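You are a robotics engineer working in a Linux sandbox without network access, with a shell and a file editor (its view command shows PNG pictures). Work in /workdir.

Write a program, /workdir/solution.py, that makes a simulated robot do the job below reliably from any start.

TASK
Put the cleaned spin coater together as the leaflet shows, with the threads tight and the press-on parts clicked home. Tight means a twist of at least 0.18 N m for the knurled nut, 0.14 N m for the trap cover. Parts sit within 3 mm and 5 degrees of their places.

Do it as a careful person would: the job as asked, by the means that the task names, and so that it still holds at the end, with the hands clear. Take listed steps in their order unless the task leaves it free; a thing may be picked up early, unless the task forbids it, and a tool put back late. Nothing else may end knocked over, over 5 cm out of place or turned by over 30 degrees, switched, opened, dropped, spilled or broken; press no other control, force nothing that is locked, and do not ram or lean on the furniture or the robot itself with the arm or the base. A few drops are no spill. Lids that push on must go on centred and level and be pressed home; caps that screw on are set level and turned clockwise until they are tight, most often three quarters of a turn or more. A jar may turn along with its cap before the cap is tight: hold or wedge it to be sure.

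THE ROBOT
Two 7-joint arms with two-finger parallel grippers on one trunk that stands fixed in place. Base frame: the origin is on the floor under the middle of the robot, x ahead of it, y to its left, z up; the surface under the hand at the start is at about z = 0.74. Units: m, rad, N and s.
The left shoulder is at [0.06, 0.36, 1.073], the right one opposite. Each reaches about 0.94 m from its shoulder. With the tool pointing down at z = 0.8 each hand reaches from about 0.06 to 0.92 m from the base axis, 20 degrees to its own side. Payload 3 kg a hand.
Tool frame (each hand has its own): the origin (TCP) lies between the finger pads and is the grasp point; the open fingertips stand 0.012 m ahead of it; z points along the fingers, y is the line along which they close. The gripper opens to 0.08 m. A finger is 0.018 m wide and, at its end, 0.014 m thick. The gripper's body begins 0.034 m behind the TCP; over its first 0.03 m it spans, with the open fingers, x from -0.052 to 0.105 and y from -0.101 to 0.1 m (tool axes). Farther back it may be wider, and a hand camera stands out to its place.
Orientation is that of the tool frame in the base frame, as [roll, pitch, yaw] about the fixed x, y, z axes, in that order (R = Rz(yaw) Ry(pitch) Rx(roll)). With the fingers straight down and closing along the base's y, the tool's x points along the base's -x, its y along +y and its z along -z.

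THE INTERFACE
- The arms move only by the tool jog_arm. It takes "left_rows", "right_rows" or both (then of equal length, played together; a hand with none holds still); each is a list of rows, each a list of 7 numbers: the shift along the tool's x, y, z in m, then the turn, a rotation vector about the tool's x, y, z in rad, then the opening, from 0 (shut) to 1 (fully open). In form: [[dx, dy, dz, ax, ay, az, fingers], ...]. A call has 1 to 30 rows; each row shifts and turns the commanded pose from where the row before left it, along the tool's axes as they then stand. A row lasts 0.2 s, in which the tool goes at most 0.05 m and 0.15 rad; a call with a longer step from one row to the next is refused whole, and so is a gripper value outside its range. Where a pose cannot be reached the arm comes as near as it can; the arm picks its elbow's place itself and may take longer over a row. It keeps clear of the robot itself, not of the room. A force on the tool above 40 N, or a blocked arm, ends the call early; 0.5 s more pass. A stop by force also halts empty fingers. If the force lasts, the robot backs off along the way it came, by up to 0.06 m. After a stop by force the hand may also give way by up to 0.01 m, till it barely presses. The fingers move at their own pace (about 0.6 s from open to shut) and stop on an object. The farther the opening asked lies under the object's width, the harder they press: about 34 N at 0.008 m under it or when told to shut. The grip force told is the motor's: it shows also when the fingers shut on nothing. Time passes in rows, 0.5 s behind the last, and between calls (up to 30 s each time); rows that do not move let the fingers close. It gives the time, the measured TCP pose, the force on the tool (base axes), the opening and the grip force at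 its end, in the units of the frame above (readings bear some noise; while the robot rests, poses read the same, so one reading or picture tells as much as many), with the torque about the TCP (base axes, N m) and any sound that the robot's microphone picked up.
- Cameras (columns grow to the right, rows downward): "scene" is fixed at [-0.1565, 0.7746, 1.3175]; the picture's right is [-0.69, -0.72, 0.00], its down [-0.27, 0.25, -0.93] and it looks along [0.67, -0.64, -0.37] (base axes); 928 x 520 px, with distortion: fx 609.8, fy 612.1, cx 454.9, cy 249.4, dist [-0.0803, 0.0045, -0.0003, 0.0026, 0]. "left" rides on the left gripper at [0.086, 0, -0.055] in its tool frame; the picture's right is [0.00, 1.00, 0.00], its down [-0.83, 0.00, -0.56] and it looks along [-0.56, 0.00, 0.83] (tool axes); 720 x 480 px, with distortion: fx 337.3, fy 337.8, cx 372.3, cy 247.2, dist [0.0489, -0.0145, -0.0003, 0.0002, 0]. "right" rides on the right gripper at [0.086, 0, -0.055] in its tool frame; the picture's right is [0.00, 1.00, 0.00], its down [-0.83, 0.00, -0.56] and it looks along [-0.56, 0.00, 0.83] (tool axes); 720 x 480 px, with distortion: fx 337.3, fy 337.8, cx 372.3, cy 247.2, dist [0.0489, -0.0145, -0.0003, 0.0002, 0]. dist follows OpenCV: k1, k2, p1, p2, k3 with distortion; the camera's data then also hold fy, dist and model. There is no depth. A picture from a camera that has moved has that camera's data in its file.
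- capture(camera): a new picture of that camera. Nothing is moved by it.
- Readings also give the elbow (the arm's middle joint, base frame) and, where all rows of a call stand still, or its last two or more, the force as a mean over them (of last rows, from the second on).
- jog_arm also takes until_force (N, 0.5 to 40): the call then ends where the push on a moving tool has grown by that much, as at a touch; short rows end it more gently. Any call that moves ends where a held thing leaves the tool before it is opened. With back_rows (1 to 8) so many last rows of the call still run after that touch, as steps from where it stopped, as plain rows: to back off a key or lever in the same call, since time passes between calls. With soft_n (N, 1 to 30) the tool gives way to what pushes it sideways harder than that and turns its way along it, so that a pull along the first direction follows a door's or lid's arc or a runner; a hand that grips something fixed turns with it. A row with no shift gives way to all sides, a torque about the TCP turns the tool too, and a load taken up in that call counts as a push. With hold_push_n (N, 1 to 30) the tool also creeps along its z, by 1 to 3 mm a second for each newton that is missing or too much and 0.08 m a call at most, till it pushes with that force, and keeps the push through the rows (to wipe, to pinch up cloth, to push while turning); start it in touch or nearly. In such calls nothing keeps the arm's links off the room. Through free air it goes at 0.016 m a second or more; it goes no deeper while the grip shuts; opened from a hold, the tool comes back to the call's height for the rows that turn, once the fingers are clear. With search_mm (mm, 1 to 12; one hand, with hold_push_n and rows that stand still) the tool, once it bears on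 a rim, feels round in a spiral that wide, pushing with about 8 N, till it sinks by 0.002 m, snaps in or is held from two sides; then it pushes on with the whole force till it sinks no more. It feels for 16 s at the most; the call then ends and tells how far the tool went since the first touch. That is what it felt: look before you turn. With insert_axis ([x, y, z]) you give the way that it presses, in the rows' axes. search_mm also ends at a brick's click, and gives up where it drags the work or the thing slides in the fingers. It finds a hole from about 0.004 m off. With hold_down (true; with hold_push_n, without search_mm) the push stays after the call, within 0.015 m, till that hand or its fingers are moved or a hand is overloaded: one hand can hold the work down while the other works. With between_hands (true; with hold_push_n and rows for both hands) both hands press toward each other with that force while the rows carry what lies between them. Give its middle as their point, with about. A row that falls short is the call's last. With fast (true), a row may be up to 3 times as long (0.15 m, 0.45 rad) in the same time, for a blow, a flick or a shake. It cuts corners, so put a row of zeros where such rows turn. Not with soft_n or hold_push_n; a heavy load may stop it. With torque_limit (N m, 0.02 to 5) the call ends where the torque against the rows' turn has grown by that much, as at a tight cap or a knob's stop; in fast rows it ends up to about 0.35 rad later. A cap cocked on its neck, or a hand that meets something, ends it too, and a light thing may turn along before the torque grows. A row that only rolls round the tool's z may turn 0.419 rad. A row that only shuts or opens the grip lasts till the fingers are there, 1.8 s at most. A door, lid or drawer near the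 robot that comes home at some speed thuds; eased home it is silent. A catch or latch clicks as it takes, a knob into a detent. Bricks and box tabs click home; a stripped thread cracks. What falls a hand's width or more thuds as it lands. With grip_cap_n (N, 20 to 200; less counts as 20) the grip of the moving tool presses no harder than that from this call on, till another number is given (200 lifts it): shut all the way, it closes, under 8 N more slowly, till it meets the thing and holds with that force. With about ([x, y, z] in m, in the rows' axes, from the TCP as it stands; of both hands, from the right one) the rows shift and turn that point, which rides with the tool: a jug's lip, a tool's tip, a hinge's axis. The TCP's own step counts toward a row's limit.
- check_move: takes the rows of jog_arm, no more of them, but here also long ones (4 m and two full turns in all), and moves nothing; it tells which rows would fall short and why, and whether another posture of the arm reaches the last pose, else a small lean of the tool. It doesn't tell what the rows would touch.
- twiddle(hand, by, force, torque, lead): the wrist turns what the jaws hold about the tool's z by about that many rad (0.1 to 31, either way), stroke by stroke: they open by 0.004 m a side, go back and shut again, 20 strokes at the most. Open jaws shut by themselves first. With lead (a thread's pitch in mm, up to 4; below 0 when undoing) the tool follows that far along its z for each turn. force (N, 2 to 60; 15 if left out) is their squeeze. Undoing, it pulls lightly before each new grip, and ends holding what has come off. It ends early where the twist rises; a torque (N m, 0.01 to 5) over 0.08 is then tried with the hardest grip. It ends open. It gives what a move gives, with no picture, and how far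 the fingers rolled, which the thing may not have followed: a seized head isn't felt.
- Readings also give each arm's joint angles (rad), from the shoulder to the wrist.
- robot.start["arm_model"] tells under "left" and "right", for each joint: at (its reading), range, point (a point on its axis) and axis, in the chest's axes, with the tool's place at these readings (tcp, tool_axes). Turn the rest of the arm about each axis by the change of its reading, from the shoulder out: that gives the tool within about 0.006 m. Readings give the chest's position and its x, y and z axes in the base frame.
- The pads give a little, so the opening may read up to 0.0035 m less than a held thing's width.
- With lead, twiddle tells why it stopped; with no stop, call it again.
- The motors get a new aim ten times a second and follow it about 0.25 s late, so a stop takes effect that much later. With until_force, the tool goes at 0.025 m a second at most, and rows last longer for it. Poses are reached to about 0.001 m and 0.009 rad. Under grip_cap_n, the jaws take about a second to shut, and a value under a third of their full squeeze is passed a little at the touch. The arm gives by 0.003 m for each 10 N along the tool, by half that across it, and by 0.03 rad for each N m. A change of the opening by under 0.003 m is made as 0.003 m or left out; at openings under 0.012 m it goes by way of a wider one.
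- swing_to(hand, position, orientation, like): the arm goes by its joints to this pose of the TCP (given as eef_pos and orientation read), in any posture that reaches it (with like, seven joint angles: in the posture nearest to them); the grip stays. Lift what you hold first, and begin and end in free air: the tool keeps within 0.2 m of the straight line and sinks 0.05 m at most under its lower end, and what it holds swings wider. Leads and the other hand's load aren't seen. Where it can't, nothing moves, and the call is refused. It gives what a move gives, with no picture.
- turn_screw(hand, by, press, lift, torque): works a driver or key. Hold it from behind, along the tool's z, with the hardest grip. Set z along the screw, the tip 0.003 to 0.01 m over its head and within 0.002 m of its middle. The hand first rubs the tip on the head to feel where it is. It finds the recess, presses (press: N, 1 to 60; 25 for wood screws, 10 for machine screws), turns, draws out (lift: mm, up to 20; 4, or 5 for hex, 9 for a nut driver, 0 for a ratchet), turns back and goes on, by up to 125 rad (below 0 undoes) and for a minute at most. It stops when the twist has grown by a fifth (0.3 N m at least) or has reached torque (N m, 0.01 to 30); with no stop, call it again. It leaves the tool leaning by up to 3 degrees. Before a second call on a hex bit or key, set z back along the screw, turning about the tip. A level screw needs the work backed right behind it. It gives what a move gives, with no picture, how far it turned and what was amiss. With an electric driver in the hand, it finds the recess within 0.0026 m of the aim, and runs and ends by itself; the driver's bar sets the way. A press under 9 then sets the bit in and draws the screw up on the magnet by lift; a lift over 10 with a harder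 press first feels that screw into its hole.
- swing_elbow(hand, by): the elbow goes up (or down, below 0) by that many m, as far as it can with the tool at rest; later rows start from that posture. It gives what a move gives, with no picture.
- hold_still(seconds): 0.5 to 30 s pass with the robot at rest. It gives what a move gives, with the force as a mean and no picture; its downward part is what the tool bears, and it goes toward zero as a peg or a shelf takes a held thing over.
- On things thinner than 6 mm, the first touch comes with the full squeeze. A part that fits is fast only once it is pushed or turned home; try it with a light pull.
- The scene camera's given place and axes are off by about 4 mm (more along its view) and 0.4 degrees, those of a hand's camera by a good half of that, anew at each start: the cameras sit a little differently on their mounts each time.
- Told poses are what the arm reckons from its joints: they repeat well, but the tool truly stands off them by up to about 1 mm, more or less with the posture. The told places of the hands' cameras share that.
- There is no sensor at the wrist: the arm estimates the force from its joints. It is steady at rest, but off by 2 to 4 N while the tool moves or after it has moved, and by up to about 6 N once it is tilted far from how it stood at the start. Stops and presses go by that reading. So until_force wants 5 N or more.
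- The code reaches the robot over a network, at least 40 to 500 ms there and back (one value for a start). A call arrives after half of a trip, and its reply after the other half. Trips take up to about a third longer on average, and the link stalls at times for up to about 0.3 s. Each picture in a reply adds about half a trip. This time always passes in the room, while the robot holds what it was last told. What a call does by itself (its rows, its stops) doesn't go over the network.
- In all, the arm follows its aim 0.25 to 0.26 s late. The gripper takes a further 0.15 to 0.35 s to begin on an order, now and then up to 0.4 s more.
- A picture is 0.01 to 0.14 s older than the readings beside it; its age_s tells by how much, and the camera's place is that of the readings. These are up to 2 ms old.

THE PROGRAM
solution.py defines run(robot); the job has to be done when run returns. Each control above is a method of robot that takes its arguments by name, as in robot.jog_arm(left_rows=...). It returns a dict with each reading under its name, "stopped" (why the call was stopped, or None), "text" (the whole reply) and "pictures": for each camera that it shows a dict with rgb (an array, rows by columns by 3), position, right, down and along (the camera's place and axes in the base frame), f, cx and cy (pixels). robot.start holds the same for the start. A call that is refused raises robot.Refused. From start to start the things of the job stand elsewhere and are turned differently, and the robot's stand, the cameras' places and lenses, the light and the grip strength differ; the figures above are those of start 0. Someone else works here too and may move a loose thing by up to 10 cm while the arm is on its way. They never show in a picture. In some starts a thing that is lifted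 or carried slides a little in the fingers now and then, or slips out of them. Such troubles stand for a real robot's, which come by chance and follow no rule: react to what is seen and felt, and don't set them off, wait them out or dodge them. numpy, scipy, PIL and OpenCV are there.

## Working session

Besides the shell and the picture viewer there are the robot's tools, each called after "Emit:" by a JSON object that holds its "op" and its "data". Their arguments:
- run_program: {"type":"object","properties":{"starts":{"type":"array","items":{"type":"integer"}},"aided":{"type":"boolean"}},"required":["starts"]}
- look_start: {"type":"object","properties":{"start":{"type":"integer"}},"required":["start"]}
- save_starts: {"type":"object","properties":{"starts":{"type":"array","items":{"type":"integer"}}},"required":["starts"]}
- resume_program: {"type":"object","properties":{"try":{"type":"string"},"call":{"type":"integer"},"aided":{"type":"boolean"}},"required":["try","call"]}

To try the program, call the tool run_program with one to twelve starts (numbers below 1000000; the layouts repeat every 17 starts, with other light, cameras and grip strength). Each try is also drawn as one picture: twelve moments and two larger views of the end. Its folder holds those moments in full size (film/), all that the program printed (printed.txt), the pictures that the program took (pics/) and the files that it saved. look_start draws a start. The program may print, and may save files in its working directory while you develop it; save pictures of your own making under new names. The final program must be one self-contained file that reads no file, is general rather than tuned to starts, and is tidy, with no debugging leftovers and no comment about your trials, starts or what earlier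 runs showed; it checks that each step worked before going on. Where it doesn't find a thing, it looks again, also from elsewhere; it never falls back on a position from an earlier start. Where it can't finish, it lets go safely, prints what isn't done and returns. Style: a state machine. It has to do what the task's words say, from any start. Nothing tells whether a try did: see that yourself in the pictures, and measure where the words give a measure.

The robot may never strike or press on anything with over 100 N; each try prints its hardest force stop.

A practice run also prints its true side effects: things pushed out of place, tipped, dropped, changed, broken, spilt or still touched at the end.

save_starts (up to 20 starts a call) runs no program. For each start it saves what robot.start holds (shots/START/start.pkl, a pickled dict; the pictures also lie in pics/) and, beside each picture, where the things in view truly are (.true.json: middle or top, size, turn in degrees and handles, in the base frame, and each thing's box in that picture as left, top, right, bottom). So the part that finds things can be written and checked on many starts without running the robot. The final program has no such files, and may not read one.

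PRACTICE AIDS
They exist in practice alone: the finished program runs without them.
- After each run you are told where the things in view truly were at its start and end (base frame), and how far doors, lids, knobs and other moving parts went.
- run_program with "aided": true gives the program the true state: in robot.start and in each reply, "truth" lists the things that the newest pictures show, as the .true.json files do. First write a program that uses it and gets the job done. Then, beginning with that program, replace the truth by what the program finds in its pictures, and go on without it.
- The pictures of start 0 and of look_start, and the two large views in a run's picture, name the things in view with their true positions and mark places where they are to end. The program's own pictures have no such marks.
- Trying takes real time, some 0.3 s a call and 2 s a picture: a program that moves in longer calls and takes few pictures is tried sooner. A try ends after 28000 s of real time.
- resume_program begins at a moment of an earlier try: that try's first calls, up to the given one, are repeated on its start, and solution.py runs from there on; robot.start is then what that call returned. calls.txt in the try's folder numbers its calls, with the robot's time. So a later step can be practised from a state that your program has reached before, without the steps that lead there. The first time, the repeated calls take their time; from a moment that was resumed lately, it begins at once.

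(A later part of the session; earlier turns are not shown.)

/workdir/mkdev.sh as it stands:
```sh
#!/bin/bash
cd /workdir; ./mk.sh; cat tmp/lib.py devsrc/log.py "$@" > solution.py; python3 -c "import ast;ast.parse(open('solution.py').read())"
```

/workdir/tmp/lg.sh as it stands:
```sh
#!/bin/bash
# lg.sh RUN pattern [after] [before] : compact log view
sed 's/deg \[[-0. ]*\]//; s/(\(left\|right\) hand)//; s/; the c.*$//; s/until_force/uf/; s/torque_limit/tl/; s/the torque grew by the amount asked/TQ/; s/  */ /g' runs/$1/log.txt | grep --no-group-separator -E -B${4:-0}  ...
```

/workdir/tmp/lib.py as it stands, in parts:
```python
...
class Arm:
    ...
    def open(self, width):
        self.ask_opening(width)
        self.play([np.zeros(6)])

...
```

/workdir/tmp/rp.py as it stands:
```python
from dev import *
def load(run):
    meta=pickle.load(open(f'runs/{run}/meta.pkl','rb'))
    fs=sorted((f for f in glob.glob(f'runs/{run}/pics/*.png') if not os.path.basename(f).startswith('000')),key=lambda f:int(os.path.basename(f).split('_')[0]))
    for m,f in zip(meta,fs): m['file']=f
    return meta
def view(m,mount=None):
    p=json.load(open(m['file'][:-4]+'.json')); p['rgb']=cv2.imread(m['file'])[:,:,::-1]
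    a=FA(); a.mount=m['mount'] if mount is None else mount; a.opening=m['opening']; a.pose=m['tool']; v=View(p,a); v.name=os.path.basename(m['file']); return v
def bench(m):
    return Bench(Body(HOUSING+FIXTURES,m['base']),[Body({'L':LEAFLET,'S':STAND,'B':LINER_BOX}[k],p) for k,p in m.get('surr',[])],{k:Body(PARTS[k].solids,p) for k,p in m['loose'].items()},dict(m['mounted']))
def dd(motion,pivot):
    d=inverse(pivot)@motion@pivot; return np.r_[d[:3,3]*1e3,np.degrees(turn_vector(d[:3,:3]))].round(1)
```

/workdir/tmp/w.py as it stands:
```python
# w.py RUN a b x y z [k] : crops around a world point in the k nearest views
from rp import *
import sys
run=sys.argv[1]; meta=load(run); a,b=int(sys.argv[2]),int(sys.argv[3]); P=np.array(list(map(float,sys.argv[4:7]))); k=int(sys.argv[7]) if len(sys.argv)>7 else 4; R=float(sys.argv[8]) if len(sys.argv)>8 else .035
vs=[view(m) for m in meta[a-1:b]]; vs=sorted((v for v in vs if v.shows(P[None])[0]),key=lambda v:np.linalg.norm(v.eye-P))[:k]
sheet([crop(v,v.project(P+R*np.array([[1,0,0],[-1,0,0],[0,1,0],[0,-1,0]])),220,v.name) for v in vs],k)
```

```bash
cd /workdir && W=150 tmp/lg.sh 025_start1 "second hand did not" 1 17 | grep -v "fit has_slid" | head -50; grep -n "^TAKE vent" -A9 runs/025_start1/log.txt | tail -11 | cut -c1-150
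```

```text
 meet [ 450. -150. 930.] [-3.7 -8.7 -3.4] [0.7 9.9 0.9] final True cpu 14
OFFER vent cap t=2277 call=1352 pic=319
 meet [ 450. -150. 930.] [-3.7 -8.7 -3.4] [0.7 9.9 0.9] final True cpu 12
TAKE vent cap t=2281 call=1356 pic=321
 fit take d [ 0.1 -0.9 0. ] deg [-0. 0.1 0. ] sup 0.36 n 134
 fit take d [ 0.2 0.1 -1.2] deg [-0. 0.1 0. ] sup 0.33 n 257
 fit take d [-0.5 0.2 2.1] deg [-0. 0.1 -0. ] sup 0.30 n 395
 play {'uf': 8.0} 6 foot 185.5 off [-140.9 -310.2] F [-0.6 -1.9 0.1] Mz -0.35 op 45.5 
 !!NOTE vent cap take the second hand did not get it
RECOVER vent cap t=2296 call=1368 pic=324
 play {'uf': 25} 5 foot 185.6 off [-140.3 -310.1] F [ 0.3 -1.1 0.4] Mz -0.19 op 35.2 
OFFER vent cap t=2309 call=1374 pic=324
 meet [ 450. -150. 930.] [-3.7 -8.7 -3.4] [0.7 9.9 1. ] final True cpu 11
TAKE vent cap t=2313 call=1378 pic=326
 fit take d [ 2.3 -0.9 1.2] sup 0.25 n 136
 fit take d [2.1 1.7 0.6] deg [-0. -0.1 0. ] sup 0.26 n 265
 fit take d [1.9 1.7 0.7] deg [-0. -0.1 -0. ] sup 0.23 n 396
 play {'uf': 8.0} 6 foot 186.3 off [-140.4 -310. ] F [ 0.6 -2.6 -0.6] Mz -0.15 op 46.0 
 !!NOTE vent cap take the second hand did not get it
RECOVER vent cap t=2328 call=1390 pic=329
--
536:TAKE vent cap t=2536 call=1513 pic=358
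537-    fit take d [ 0.8 -0.9 -1.7] deg [0.  0.1 0. ] sup 0.59 n 125
538-    fit take d [-0.2 -0.6  1. ] deg [ 0.   0.3 -0. ] sup 0.59 n 248
539-    fit take d [-0.2  0.3 -0.1] deg [ 0.   0.5 -0. ] sup 0.57 n 371
540-    play {'until_force': 8.0} 6 foot 190.6 off [-139.2 -307.8] F [-0.4 -2.2  0. ] Mz -0.34 op 46.0   
541-    hold [-2.   0.  14.5] op 34.3 gf 41.0
542-BRING vent cap t=2563 call=1532 pic=361
543-    fit has_slid d [ 0.  -0.2 -0.6] deg [0. 0. 0.] sup 0.40 n 102
544-    fit has_slid d [-0.   0.2 -1.4] deg [ 0. -0. -0.] sup 0.45 n 100
545-    fit has_slid d [-0.1  0.1 -1. ] deg [ 0.  -1.5  0. ] sup 0.49 n 102
```

```bash
cd /workdir && grep -n -E "^SHOVE|shove|play \{'until_force': 36|no way|^CHOOSE syringe f|plan .*filter" runs/025_start8/log.txt | cut -c1-190 | head -50
```

```text
612:    plan left tilt 0 room 7.0 syringe filter final True q [ 0.3  0.8 -0.   1.4 -0.   0.9 -0.4] cpu 0
639:CHOOSE syringe filter t=2114 call=1311 pic=303
640:    shove left [  0.4 -70.    0. ] op 80.0 room 9.7
641:SHOVE syringe filter t=2114 call=1311 pic=303
644:    play {'until_force': 36} 16  F [ 2.5 -1.4 -0.3] Mz 0.00 op 79.7  row 6 (left hand): TOUCH; the c 
645:    play {'until_force': 36} 14  F [ 1.9 -1.1  0.3] Mz 0.01 op 79.7  row 5 (left hand): TOUCH; the c 
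646:    play {'until_force': 36} 13  F [0.5 4.2 1.2] Mz 0.14 op 79.6  row 5 (left hand): TOUCH; the c 
647:    play {'until_force': 36} 13  F [0.2 0.9 0.3] Mz 0.04 op 79.7  row 5 (left hand): TOUCH; the c 
659:CHOOSE syringe filter t=2303 call=1409 pic=326
660:    shove left [  0.3 -70.    0. ] op 80.0 room 9.7
661:SHOVE syringe filter t=2303 call=1409 pic=326
664:    play {'until_force': 36} 16  F [2.9 1.5 1.6] Mz -0.02 op 79.7  row 6 (left hand): TOUCH; the c 
665:    play {'until_force': 36} 14  F [2.8 0.2 1.2] Mz -0.03 op 79.7  row 5 (left hand): TOUCH; the c 
677:CHOOSE syringe filter t=2488 call=1503 pic=349
678:    shove left [  0.7 -70.    0. ] op 80.0 room 9.7
679:SHOVE syringe filter t=2488 call=1503 pic=349
682:    play {'until_force': 36} 16  F [2.3 3.8 2.6] Mz -0.14 op 79.6  row 6 (left hand): the force on the tool passed its limit at 43 N (the readings 
683:    play {'until_force': 36} 14  F [ 0.9 -0.4  1.5] Mz -0.09 op 79.7  row 5 (left hand): the force on the tool passed its limit at 43 N (the readings 
695:CHOOSE syringe filter t=2679 call=1599 pic=372
696:    shove left [  0.6 -40.    0. ] op 80.0 room 9.7
697:SHOVE syringe filter t=2679 call=1599 pic=372
700:    play {'until_force': 36} 10  F [3.2 1.  1.5] Mz -0.04 op 79.7  row 6 (left hand): TOUCH; the c 
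701:    play {'until_force': 36} 8  F [4.8 0.5 0. ] Mz -0.02 op 79.7  row 6 (left hand): the force on the tool passed its limit at 43 N (the readings 
702:    play {'until_force': 36} 7  F [4.9 3.4 1.8] Mz -0.06 op 79.6  row 6 (left hand): the force on the tool passed its limit at 45 N (the readings 
703:    play {'until_force': 36} 6  F [ 4.6 -0.2  2.2] Mz 0.00 op 79.7  row 5 (left hand): the force on the tool passed its limit at 42 N (the readings 
704:    play {'until_force': 36} 6  F [5.2 3.1 1.6] Mz -0.04 op 79.6  row 6 (left hand): the force on the tool passed its limit at 45 N (the readings 
705:    play {'until_force': 36} 5  F [3.5 0.4 0.6] Mz 0.06 op 79.7  row 5 (left hand): the force on the tool passed its limit at 44 N (the readings 
706:    play {'until_force': 36} 4  F [ 1.3 34.   8.5] Mz -0.12 op 79.7   
707:    play {'until_force': 36} 4  F [-1.5 35.5 10. ] Mz -0.18 op 79.7   
719:CHOOSE syringe filter t=2874 call=1699 pic=394
720:    shove left [  1.9 -40.    0. ] op 80.0 room 9.7
721:SHOVE syringe filter t=2874 call=1699 pic=394
724:    play {'until_force': 36} 10  F [4.1 6.  1.8] Mz -0.20 op 79.4  row 6 (left hand): TOUCH; the c 
725:    play {'until_force': 36} 9  F [ 4.2 -1.1  0.4] Mz 0.02 op 79.7  row 5 (left hand): TOUCH; the c 
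737:CHOOSE syringe filter t=3052 call=1789 pic=416
738:  !!NOTE syringe filter choose there is no way to take it
753:CHOOSE syringe filter t=3221 call=1872 pic=437
754:  !!NOTE syringe filter choose there is no way to take it
768:CHOOSE syringe filter t=3384 call=1955 pic=458
769:  !!NOTE syringe filter choose there is no way to take it
```

```bash
cd /workdir && grep -H -E "play \{'until_force': 36|^    shove" runs/02[235]*/log.txt | grep -v 025_start8 | cut -c1-150; cat tmp/p1.py; python3 tmp/w.py 025_start1 320 329 0.45 -0.15 0.93 6 0.04
```

```text
runs/022_start36/log.txt:    shove left [39.9 -3.   0. ] op 80.0 room 10.1
runs/022_start36/log.txt:    play {'until_force': 36} 10  F [-4.5  1.4  2.4] Mz 0.10 op 79.8  row 5 (left hand): the force on the tool passed its limi
runs/022_start36/log.txt:    shove left [39.9 -3.   0. ] op 80.0 room 10.1
runs/022_start36/log.txt:    play {'until_force': 36} 10  F [-5.2  1.5  3.1] Mz 0.15 op 79.8  row 5 (left hand): the force on the tool passed its limi
runs/022_start36/log.txt:    shove left [39.9 -3.   0. ] op 80.0 room 10.1
runs/022_start36/log.txt:    play {'until_force': 36} 10  F [-5.   0.6  1.2] Mz 0.16 op 79.8  row 5 (left hand): the force on the tool passed its limi
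runs/022_start36/log.txt:    shove left [39.9 -3.   0. ] op 80.0 room 10.1
runs/022_start36/log.txt:    play {'until_force': 36} 10  F [-3.1 -0.3  0.8] Mz 0.10 op 79.8  row 5 (left hand): the force on the tool passed its limi
runs/022_start68/log.txt:    shove right [-4.9 99.9  0. ] op 80.0 room 11.1
runs/022_start68/log.txt:    play {'until_force': 36} 22  F [1.4 0.6 0.1] Mz 0.10 op 79.7  row 21 (right hand): TOUCH; the 
runs/022_start68/log.txt:    shove left [-20.   -0.8   0. ] op 80.0 room 10.4
runs/022_start68/log.txt:    play {'until_force': 36} 6  F [30.1  2.  -1.3] Mz 0.30 op 79.4   
runs/022_start71/log.txt:    shove right [-154.7   40.9    0. ] op 22.0 room 6.7
runs/022_start71/log.txt:    play {'until_force': 36} 34  F [ 1.1 -0.8 -0.3] Mz -0.13 op 21.9  row 7 (right hand): TOUCH; the  
runs/022_start71/log.txt:    shove right [-154.9   39.9    0. ] op 22.0 room 6.7
runs/022_start71/log.txt:    play {'until_force': 36} 34  F [ 0.7 -0.1  0.2] Mz -0.02 op 21.9  row 8 (right hand): TOUCH; the  
runs/022_start71/log.txt:    shove right [-136.    33.3    0. ] op 22.0 room 6.7
runs/022_start71/log.txt:    play {'until_force': 36} 30  F [ 1.   0.6 -0.1] Mz -0.04 op 21.9  row 9 (right hand): TOUCH; the  
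runs/022_start71/log.txt:    shove right [-116.7   27.8    0. ] op 22.0 room 6.7
runs/022_start71/log.txt:    play {'until_force': 36} 26  F [ 8.1  0.1 -0.7] Mz -0.06 op 19.8  row 13 (right hand): TOUCH; the 
runs/022_start71/log.txt:    shove right [-97.5  22.2   0. ] op 22.0 room 6.7
runs/022_start71/log.txt:    play {'until_force': 36} 22  F [ 6.3  0.2 -1. ] Mz -0.09 op 22.1  row 10 (right hand): TOUCH; the 
runs/022_start80/log.txt:    shove left [-35.9  71.5   0. ] op 80.0 room 10.6
runs/022_start80/log.txt:    play {'until_force': 36} 18  F [ 10.4 -21.6   1.1] Mz 0.08 op 79.8   
runs/023_start85/log.txt:    shove right [-4.  99.9  0. ] op 80.0 room 10.4
runs/023_start85/log.txt:    play {'until_force': 36} 22  F [  2.7 -24.8   1. ] Mz 0.10 op 79.9   
runs/023_start85/log.txt:    play {'until_force': 36} 4  F [  1.5 -25.5   0. ] Mz 0.18 op 79.9   
runs/023_start85/log.txt:    shove left [-40.   -1.4   0. ] op 80.0 room 10.0
runs/023_start85/log.txt:    play {'until_force': 36} 10  F [29.3  0.8 -0.6] Mz 0.09 op 79.7   
runs/023_start85/log.txt:    play {'until_force': 36} 3  F [31.7  0.5 -0.7] Mz -0.11 op 79.7   
runs/023_start87/log.txt:    shove left [ 3.1 39.9  0. ] op 80.0 room 16.5
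runs/023_start87/log.txt:    play {'until_force': 36} 10  F [-0.3  0.5 -0.3] Mz -0.28 op 79.7  row 10 (left hand): TOUCH; the  
runs/023_start87/log.txt:    play {'until_force': 36} 6  F [ -2.4 -26.8  -1.4] Mz 0.19 op 79.7   
runs/023_start87/log.txt:    play {'until_force': 36} 4  F [ -1.6 -29.5  -0.6] Mz 0.29 op 79.7   
runs/023_start88/log.txt:    shove right [-154.8   40.6    0. ] op 22.0 room 6.7
runs/023_start88/log.txt:    play {'until_force': 36} 34  F [ 1.3  0.4 -0.2] Mz -0.08 op 21.7  row 7 (right hand): TOUCH; the  
runs/023_start88/log.txt:    play {'until_force': 36} 31  F [-1.2 -0.1  0.7] Mz -0.17 op 21.7  row 8 (right hand): TOUCH; the  
runs/023_start88/log.txt:    play {'until_force': 36} 27  F [ 0.7 -0.1  0.6] Mz -0.04 op 21.7   
runs/023_start88/log.txt:    shove right [-116.4   29.     0. ] op 22.0 room 6.7
runs/023_start88/log.txt:    play {'until_force': 36} 26  F [2.6 0.2 0.5] Mz -0.14 op 22.0  row 10 (right hand): TOUCH; the 
runs/023_start88/log.txt:    play {'until_force': 36} 20  F [-0.8  0.3  1.1] Mz -0.10 op 21.7  row 7 (right hand): TOUCH; the  
runs/023_start88/log.txt:    play {'until_force': 36} 17  F [1.1 0.6 0.7] Mz -0.07 op 21.7   
runs/023_start88/log.txt:    shove right [-97.4  22.9   0. ] op 22.0 room 6.7
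runs/023_start88/log.txt:    play {'until_force': 36} 22  F [ 0.6  0.8 -0.5] Mz -0.07 op 22.4  row 7 (right hand): TOUCH; the  
runs/023_start88/log.txt:    play {'until_force': 36} 19  F [ 0.8 -0.3  0.5] Mz -0.04 op 22.4  row 6 (right hand): TOUCH; the  
runs/023_start88/log.txt:    play {'until_force': 36} 17  F [ 2.9 -1.   3.4] Mz -0.09 op 18.2  row 9 (right hand): TOUCH; the  
runs/023_start88/log.txt:    play {'until_force': 36} 13  F [ 0.2  0.4 -0.1] Mz -0.06 op 22.0   
runs/023_start88/log.txt:    shove right [-58.5  13.3   0. ] op 22.0 room 6.7
runs/023_start88/log.txt:    play {'until_force': 36} 13  F [ 0.2 -0.3  1.8] Mz 0.01 op 22.4  row 8 (right hand): TOUCH; the  
runs/023_start88/log.txt:    play {'until_force': 36} 10  F [2.  0.7 2. ] Mz -0.05 op 22.4  row 8 (right hand): TOUCH; the  
runs/023_start88/log.txt:    play {'until_force': 36} 7  F [3.1 0.  1.1] Mz 0.00 op 21.7  row 7 (right hand): TOUCH; the  
runs/023_start88/log.txt:    play {'until_force': 36} 4  F [ 34.1 -10.3  11.5] Mz 0.06 op 22.4   
runs/023_start88/log.txt:    shove right [-12.9 -58.6   0. ] op 80.0 room 26.6
runs/023_start88/log.txt:    play {'until_force': 36} 14  F [ 7.4 29.2  2.2] Mz -0.67 op 79.4   
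runs/023_start88/log.txt:    play {'until_force': 36} 4  F [ 6.4 29.7  1.8] Mz -0.60 op 79.4   
runs/025_start9/log.txt:    shove left [40.   1.8  0. ] op 80.0 room 14.3
runs/025_start9/log.txt:    play {'until_force': 36} 10  F [-4.  -0.6  3.7] Mz -0.23 op 79.6  row 5 (left hand): the force on the tool passed its limi
runs/025_start9/log.txt:    play {'until_force': 36} 9  F [0.3 0.2 1.3] Mz -0.18 op 79.6  row 4 (left hand): the force on the tool passed its limit at
runs/025_start9/log.txt:    shove left [39.9  2.2  0. ] op 80.0 room 14.3
runs/025_start9/log.txt:    play {'until_force': 36} 10  F [-2.4  0.   1.6] Mz -0.08 op 79.6  row 5 (left hand): the force on the tool passed its limi
runs/025_start9/log.txt:    play {'until_force': 36} 9  F [1.  0.7 1.2] Mz -0.16 op 79.6  row 4 (left hand): the force on the tool passed its limit at
runs/025_start9/log.txt:    shove left [39.9  2.6  0. ] op 80.0 room 14.3
runs/025_start9/log.txt:    play {'until_force': 36} 10  F [-1.3  0.5  1.3] Mz -0.13 op 79.6  row 6 (left hand): the force on the tool passed its limi
runs/025_start9/log.txt:    play {'until_force': 36} 8  F [0.6 0.4 1.5] Mz -0.11 op 79.6  row 4 (left hand): the force on the tool passed its limit at
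from dev import *
import sys
class R: pass
def setup(n):
    r=R(); r.start=pickle.load(open(f'shots/{n}/start.pkl','rb')); j=Job(r)
    Bp,O,F=pickle.load(open('tmp/layouts.pkl','rb'))[n]; b=j.bench
    b.base=Body(HOUSING+FIXTURES,Bp); b.surroundings=[Body({'L':LEAFLET,'S':STAND,'B':LINER_BOX}[k],p) for k,p in O]; b.loose={k:Body(PARTS[k].solids,p) for k,p in F.items()}
    if n==4: b.loose['syringe filter'].pose[2,3]+=.004
    setup.job=j
    return b,j.arms,j.planner
short=lambda k:k.split()[-1][:4]+k[0]*('chuck' in k)
def simulate(j):
    b,pl,arms=j.bench,j.planner,j.arms; t=time.time(); out=['over%.0f'%(pl.overreach(j.steps)*1e3)]
    while j.steps:
        t1=time.time()
        try: st=j.choose()
        except Setback: st=None
        part=j.part; k=part.name; s=short(k); t1=time.time()-t1; p=j.plan
        if st is None or st is State.FINISH: out.append(s+':NONE'+'<%.0fs>'%t1)
        elif st is State.SHOVE:
            j.shoves+=1; b.base=b.base.moved(frame(j.push.shift)); out.append('%s:SHOVE%s%s/%d<%.0fs>'%(s,j.push.arm.hand[0],np.rint(j.push.shift[:2]*1e3).astype(int),j.push.opening*1e3,t1)); continue
        else:
            j.arm=p.arm; tool=p.pick.poses[0]; pose=squared(b.loose[k].pose)
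            hold=inverse(tool)@pose
            if p.target is None:
                _,p=pl.meeting(p.arm,part,hold,p.width,{}); out.append(s+':HAND'); hold=inverse(p.pick.poses[0])@_.poses[0]@hold
            w=pl.placing(p.arm,part,hold,p.width,p.target); tl=round(np.degrees(np.arcsin(tool[2,0])))
            x='%s%s'%(p.arm.hand[0].upper(),('%+d'%tl if tl else '')+('w' if p.width<.005 else ''))
            low=min(p.pick.room,w.room if w else 0)<.0035
            if low: x+='(%.0f,%.0f)'%(p.pick.room*1e3,w.room*1e3 if w else -1)
            if part.pitch:
                q=max([round(float(q[2]),1) if q else 0 for q in (pl.strokes(a,part,b.goal(part)) for a in arms)])
                if q<1.5: x+='[%.1f]'%q
            if t1>15: x+='<%.0fs>'%t1
            if len(x)>5 or abs(tl)>25: out.append(s+':'+x)
            if not p.target.final:
                b.loose[k]=Body(part.solids,w.poses[0]@hold); out.append(s+'->%s'%b.loose[k].centre[:2]); continue
        del b.loose[k]; b.mounted[k]=part.home; j.steps.pop(0)
    return '%.0fs '%(time.time()-t)+' '.join(out)
if __name__=='__main__':
  for n in (map(int,sys.argv[1:]) if sys.argv[1:] else sorted(pickle.load(open('tmp/layouts.pkl','rb')))):
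    setup(n); print(n,simulate(setup.job),flush=True)
```

View /workdir/tmp/a.png

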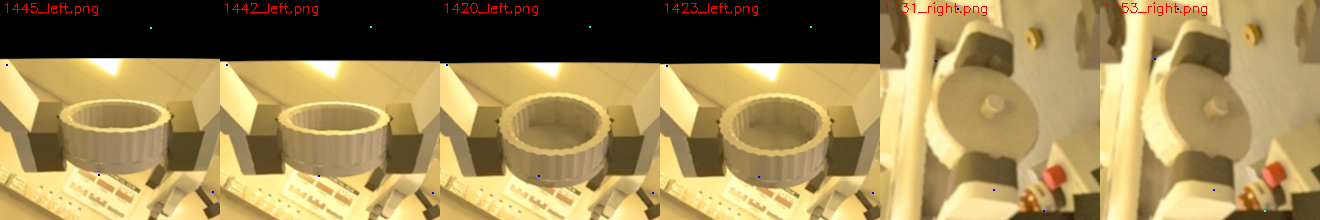

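```bash
cd /workdir && awk '/^APPROACH vent cap/{c++} c>=1' runs/025_start1/log.txt | grep -v -E "^    rest|^SEEK" | awk '/pic=31[0-9]/{p=1} /pic=322/{exit} p' | cut -c1-140 | head -50
```

```text
CHOOSE vent cap t=2235 call=1330 pic=314
    plan left tilt 0 room 7.0 vent cap final None q [ 0.8  0.7 -0.   1.7  0.   0.7 -0.9] cpu 5
APPROACH vent cap t=2235 call=1330 pic=314
    fit refit d [0.5 1.6 0. ] deg [0.  0.  1.6] sup 0.72 n 169
    fit refit d [-0.1 -0.1  0. ] deg [ 0.  0. -0.] sup 0.58 n 142
GRASP vent cap t=2262 call=1341 pic=315
    play {'until_force': 8.0} 7  F [1.5 0.8 0. ] Mz 0.32 op 46.0   
    fit refit d [0.  0.  0.1] deg [0.  0.  0.1] sup 0.50 n 344
    fit refit d [1.3 2.2 0. ] deg [0.  0.  3.1] sup 0.37 n 118
    hold [ 6.   1.1 -4.3] op 35.7 gf 40.2
OFFER vent cap t=2270 call=1347 pic=317
    fit has_slid d [ 0.  -0.1  0. ] deg [-0.  0.  0.] sup 0.27 n 117
    fit has_slid d [-0.   0.   1.9] deg [-0.  0.  0.] sup 0.32 n 122
    fit has_slid d [-0.  -0.1  1.8] deg [0. 3. 0.] sup 0.36 n 121
    fit has_slid d [-0.   0.4  0.3] deg [-0. -0. -0.] sup 0.29 n 120
    fit has_slid d [0.  0.2 2.5] deg [ 0.  0. -0.] sup 0.40 n 123
    fit has_slid d [-0.   0.1  2.7] deg [-0.   2.3 -0. ] sup 0.41 n 123
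    meet [ 450. -150.  930.] [-3.7 -8.7 -3.4] [0.7 9.9 0.9] final True cpu 14
OFFER vent cap t=2277 call=1352 pic=319
    fit has_slid d [0.  0.2 0. ] deg [ 0.  0. -0.] sup 0.41 n 123
    fit has_slid d [-0.   0.1  0.1] deg [-0.  0. -0.] sup 0.41 n 123
    fit has_slid d [-0.   0.1 -0.1] deg [-0.   2.9  0. ] sup 0.43 n 121
    fit has_slid d [0.  0.2 0.2] deg [ 0. -0. -0.] sup 0.38 n 121
    fit has_slid d [0.  0.1 0.3] deg [-0. -0.  0.] sup 0.38 n 121
    fit has_slid d [ 0.  -0.   0.1] deg [-0.   1.5 -0. ] sup 0.39 n 122
    meet [ 450. -150.  930.] [-3.7 -8.7 -3.4] [0.7 9.9 0.9] final True cpu 12
TAKE vent cap t=2281 call=1356 pic=321
    fit take d [ 0.1 -0.9  0. ] deg [-0.   0.1  0. ] sup 0.36 n 134
    fit take d [ 0.2  0.1 -1.2] deg [-0.   0.1  0. ] sup 0.33 n 257
    fit take d [-0.5  0.2  2.1] deg [-0.   0.1 -0. ] sup 0.30 n 395
    play {'until_force': 8.0} 6 foot 185.5 off [-140.9 -310.2] F [-0.6 -1.9  0.1] Mz -0.35 op 45.5   
  !!NOTE vent cap take the second hand did not get it
RECOVER vent cap t=2296 call=1368 pic=324
    play {'until_force': 25} 5 foot 185.6 off [-140.3 -310.1] F [ 0.3 -1.1  0.4] Mz -0.19 op 35.2   
OFFER vent cap t=2309 call=1374 pic=324
    fit has_slid d [-0.   0.4  0.1] deg [-0.  0.  0.] sup 0.30 n 125
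    fit has_slid d [0.  0.1 1. ] deg [-0.  0.  0.] sup 0.29 n 125
    fit has_slid d [-0.  -0.1  2. ] deg [0.  7.4 0. ] sup 0.35 n 122
    fit has_slid d [0.  0.1 0. ] deg [-0.  0.  0.] sup 0.28 n 124
    fit has_slid d [0.  0.1 1. ] deg [-0.  0. -0.] sup 0.29 n 125
    fit has_slid d [ 0.1 -0.1  0.3] deg [ 0.  15.5 -0. ] sup 0.37 n 117
    meet [ 450. -150.  930.] [-3.7 -8.7 -3.4] [0.7 9.9 1. ] final True cpu 11
TAKE vent cap t=2313 call=1378 pic=326
    fit take d [ 2.3 -0.9  1.2] deg [-0. -0.  0.] sup 0.25 n 136
    fit take d [2.1 1.7 0.6] deg [-0.  -0.1  0. ] sup 0.26 n 265
    fit take d [1.9 1.7 0.7] deg [-0.  -0.1 -0. ] sup 0.23 n 396
    play {'until_force': 8.0} 6 foot 186.3 off [-140.4 -310. ] F [ 0.6 -2.6 -0.6] Mz -0.15 op 46.0   
  !!NOTE vent cap take the second hand did not get it
RECOVER vent cap t=2328 call=1390 pic=329
    play {'until_force': 25} 5 foot 186.3 off [-140.2 -310. ] F [ 0.7 -1.3  0.2] Mz -0.28 op 35.7   
```

```bash
cd /workdir && grep -H -B3 -A1 "MOVE ERR" runs/02[345]*/log.txt | grep -v "fit " | cut -c1-420 | sed 's/runs\///; s/\/log.txt//' | head -40; cat tmp/ed.py tmp/res.py; python3 -c "
import pickle,numpy as np
s=pickle.load(open('shots/0/start.pkl','rb')); print(np.array(s['arm_model']['left']['range']).T)"
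```

```text
023_start85-    play {'hold_push_n': 10, 'search_mm': 4} 10 foot 105.0 off [-1.5 -0.2] F [-0.8 -0.8 10.2] Mz -0.10 op 34.6   
023_start85-    play {'until_force': 14} 3 foot 103.8 off [-1.1 -0.3] F [-2.3 -0.9 18.8] Mz -0.02 op 34.6 snap  
023_start85-RELEASE vent cap t=839 call=473 pic=109
023_start85:    MOVE ERR 4.7 mm 7 mrad move [0.3 0.5 0.  1.8 0.2 0.8 1.4] 
023_start85-INSPECT vent cap t=843 call=475 pic=109
--
023_start85-    hold [-0.1 -0.3 38.8] op 36.2 gf 31.0
023_start85-BRING trap cover t=857 call=485 pic=113
023_start85:    MOVE ERR 92.9 mm 38 mrad swing [ 0.2  0.7  0.   1.5 -0.   0.9 -0. ] clock: 859.2 left_eef_pos: [0.3399, 0.5823, 1.0792] left_orientation: [3.14, 0.0, 3.14] left_ft_force: [1.1, 0.4, -1.9] left_torque: [-0.14, 0.03, -0.04] left_opening: 0.0797 left_gripper_force: 0.0 left_joint angles: [-0.667, -0.611, 0.003, 2.63, 0.0, 1.121, -0.665] left_elbow: [-0.03, 0.2899, 1.379] right_eef_pos: [0.74
023_start85-    swing dt 2.0 dq 0.5 off 0.16 [-0.1  0.6  0.   1.9 -0.   0.7 -0.4] [ 0.2  0.7  0.   1.5 -0.   0.9 -0. ] [0.4 0.7 0.  1.4 0.  1.  0.2] thud
--
023_start85-    play {'until_force': 14} 3 foot 159.3 off [-5.2  0.7] F [-1.   1.  16.7] Mz -0.13 op 28.6   
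023_start85-    play {'until_force': 8.0} 4 foot 159.0 off [-3.4  0.7] F [-3.7  1.2  8.3] Mz -0.05 op 28.6   
023_start85-RELEASE syringe filter t=2079 call=1110 pic=226
023_start85:    MOVE ERR 4.6 mm 7 mrad move [ 0.7  0.8  0.1  1.1 -0.   1.3 -0.9] 
023_start85-INSPECT syringe filter t=2082 call=1112 pic=226
--
023_start87-    hold [ 0.1  0.4 15.8] op 25.3 gf 33.1
023_start87-BRING knurled nut t=1513 call=868 pic=194
023_start87:    MOVE ERR 120.1 mm 171 mrad swing [ 0.6  0.4 -0.   1.9 -0.   0.8 -0.4] clock: 1514.2 left_eef_pos: [0.5929, 0.0131, 0.9336] left_orientation: [3.124, 0.009, 2.199] left_ft_force: [-6.1, 13.1, -1.9] left_torque: [-1.06, -0.54, -0.27] left_opening: 0.0 left_gripper_force: 25.9 left_joint angles: [0.613, 0.408, -0.033, 1.88, -0.002, 0.838, -0.361] left_elbow: [0.2259, 0.2479, 1.33] right_eef_
023_start87-    swing dt 1.6 dq 0.5 off 0.19 [ 0.8  0.7  0.   1.8 -0.   0.7 -0.4] [ 0.6  0.4 -0.   1.9 -0.   0.8 -0.4] [ 0.4  0.2  0.   1.9  0.   1.  -0.3] thud
--
023_start91-    room 7.0 q [ 0.9  0.8  0.   1.4 -0.   1.6  0. ] planned [0.9 0.8 0.  1.4 0.  1.6 0. ]
023_start91-INSERT trap cover t=1328 call=672 pic=133
023_start91:    MOVE ERR 4.4 mm 3 mrad move [ 0.9  0.9  0.   1.4 -0.   1.6  0. ] 
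023_start91-    play {'until_force': 8.0} 4 foot 7.9 off [-253.8 -347.1] F [ 1.2 -0.2 -0.3] Mz 0.12 op 35.8  row 3 (left hand): TOUCH; the c 
--
023_start92-    hold [-1.8  0.4 16.6] op 22.8 gf 35.2
023_start92-BRING speed knob t=586 call=395 pic=93
023_start92:    MOVE ERR 24.0 mm 84 mrad swing [ 0.8  0.7  0.   1.4 -0.1  1.  -1.8] clock: 590.1 left_eef_pos: [0.3394, 0.5801, 1.0794] left_orientation: [-3.141, -0.002, -3.138] left_ft_force: [1.1, -0.6, -2.0] left_torque: [0.1, -0.07, -0.04] left_opening: 0.0799 left_gripper_force: 0.1 left_joint angles: [-0.661, -0.609, -0.005, 2.63, -0.003, 1.122, -0.66] left_elbow: [-0.0299, 0.291, 1.379] right_eef
023_start92-    swing dt 2.5 dq 2.6 off 1.43 [ 0.4  1.   0.1  0.9 -0.1  1.1 -3. ] [ 0.8  0.7  0.   1.4 -0.1  1.  -1.8] [ 1.1  0.3 -0.   2.  -0.1  1.  -0.3] thud
--
025_start1-    room 2.7 q [ 0.6  0.3 -0.1  2.2 -0.3  0.8 -0.7] planned [ 0.6  0.3 -0.   2.2 -0.3  0.8 -0.7]
025_start1-INSERT small chuck t=2653 call=1597 pic=372
025_start1:    MOVE ERR 6.7 mm 4 mrad move [ 0.6  0.3 -0.1  2.2 -0.3  0.7 -0.7] 
025_start1-    play {'until_force': 8} 12 foot 84.9 off [ 2.9 -3.5] F [-1.8  1.   1.1] Mz 0.08 op 14.0  row 4 (left hand): TOUCH; the c 
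--
025_start1-INSERT syringe filter t=3245 call=1934 pic=450
025_start1-    play {'until_force': 8} 16 foot 159.6 off [0.1 0.3] F [ 1.4 -1.   4.4] Mz -0.06 op 28.5  row 16 (right hand): TOUCH; the 
025_start1-RELEASE syringe filter t=3253 call=1938 pic=450
import glob
def F(c): return glob.glob(f'/workdir/src/{c}_*.py')[0] if len(c)==1 else c
def sub(c, old, new, n=1):
    p=F(c); s=open(p).read(); assert s.count(old)==n,(p,old,s.count(old)); open(p,'w').write(s.replace(old,new))
def between(c, a, b, new):
    p=F(c); s=open(p).read(); assert s.count(a)==1,(p,a,s.count(a)); i=s.index(a); j=s.index(b,i) if b else len(s); open(p,'w').write(s[:i]+new+s[j:])
# res.py RUN 'regex of state line' [nth] [steps] [extra dev files...] -> builds solution.py that resumes there; prints the call
import sys,re,pickle,base64,subprocess
run,pat=sys.argv[1:3]; nth=int(sys.argv[3]); steps=int(sys.argv[4])
line=[l for l in open(f'runs/{run}/log.txt') if re.match(pat,l)][nth]
call,pic=map(int,re.search(r'call=(\d+) pic=(\d+)',line).groups())
M=pickle.load(open(f'runs/{run}/meta.pkl','rb')); m=M[min(pic,len(M)-1)]
st=pickle.load(open('shots/0/start.pkl','rb'))
S=dict(m=m,mounts={x['hand']:x['mount'] for x in M[:pic+1]},state=line.split()[0],steps=steps,start={k:st[k] for k in('arm_model','chest position','chest axes')})
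m['truth']=None
open('tmp/res_dev.py','w').write('''
import base64 as _b64
def run(robot):
    S = _pickle.loads(_b64.b64decode(%r)); m = S['m']
    for k, v in S['start'].items(): robot.start.setdefault(k, v)
    j = Job(robot); b = j.bench; j.calibrated = True; j.surveys = 1
    b.base = Body(HOUSING + FIXTURES, m['base']); b.surroundings = [Body({'L': LEAFLET, 'S': STAND, 'B': LINER_BOX}[k], p) for k, p in m['surr']]
    b.loose = {k: Body(PARTS[k].solids, p) for k, p in m['loose'].items()}; b.mounted = dict(m['mounted'])
    j.steps = [p for p in j.steps if p.name not in b.mounted][:S['steps']]; j.part = j.steps[0]
    for a in j.arms:
        a.mount = S['mounts'][a.hand]; a.asked = a.opening
        if not j.is_parked(a): j.arm = a
    j.run(State[S['state']])
'''%base64.b64encode(pickle.dumps(S)))
subprocess.run(['./mkdev.sh','tmp/res_dev.py',*sys.argv[5:]]); print(line)
[[-2.86234 -1.72788 -2.86234  0.10472 -2.86234 -0.57596 -3.64774]
 [ 2.86234  1.72788  2.86234  3.03687  2.86234  3.12414  2.07694]]
```

```bash
cd /workdir && grep -B6 -A3 "fell short" runs/025_start4/log.txt | grep -v "fit " | cut -c1-230 | head -24; grep -B4 -A1 "fell short" runs/025_start1/log.txt | grep -v "fit " | cut -c1-200 | head -12;  grep -h "plan .* q " runs/02[35]*/log.txt | sed 's/.*q \[//; s/\].*//' | awk '{print $7}' | sort -n | uniq -c | awk '{printf "%s:%s ", $2,$1}'
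```

```text
APPROACH vent cap t=1792 call=1020 pic=241
    MOVE ERR 6.2 mm 2 mrad move [ 2.9 -1.7 -1.6  1.9 -1.7  1.6 -3. ] 
GRASP vent cap t=1823 call=1031 pic=242
    MOVE ERR 31.2 mm 25 mrad move [ 2.9 -1.7 -1.6  1.9 -1.7  1.6 -3. ] clock: 1824.3 left_eef_pos: [0.4419, -0.1076, 0.8143] left_orientation: [3.14, 0.0, -1.438] left_ft_force: [0.2, 0.4, 0.1] left_torque: [-0.13, 0.12, 0.01] lef
  !!NOTE vent cap grasp the arm fell short
RECOVER vent cap t=1824 call=1032 pic=242
    play {'until_force': 25} 2  F [ 0.1 -1.3 -1.3] Mz -0.02 op 45.5   
SURVEY vent cap t=1828 call=1034 pic=242
INSERT syringe filter t=3245 call=1934 pic=450
    play {'until_force': 8} 16 foot 159.6 off [0.1 0.3] F [ 1.4 -1.   4.4] Mz -0.06 op 28.5  row 16 (right hand): TOUCH; the 
RELEASE syringe filter t=3253 call=1938 pic=450
    MOVE ERR 12.8 mm 1 mrad move [ 1.3  0.5 -0.1  1.8 -1.   1.  -1. ] clock: 3256.2 left_eef_pos: [0.3408, 0.5788, 1.0804] left_orientation: [-3.141, 0.0, 3.14] left_ft_force: [-0.4, 1.3, 0.4] left_to
  !!NOTE syringe filter release the arm fell short
RECOVER syringe filter t=3256 call=1940 pic=450
-3.4:4 -3.2:2 -3.1:4 -3.:4 -2.9:1 -2.8:1 -2.5:4 -2.3:4 -2.2:3 -2.1:4 -1.9:3 -1.8:2 -1.7:2 -1.6:1 -1.5:5 -1.4:1 -1.3:2 -1.2:8 -1.1:1 -1.:2 -0.9:8 -0.8:10 -0.7:4 -0.6:8 -0.5:40 -0.4:82 -0.3:28 -0.2:10 -0.1:29 -0.:13 0.:23 0.1:2 0.2:7 0.3:2 0.4:2 0.6:3 0.9:1 1.1:3 1.2:1 1.3:2 1.4:1 1.5:1 1.6:1 1.7:2 1.8:3 
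```

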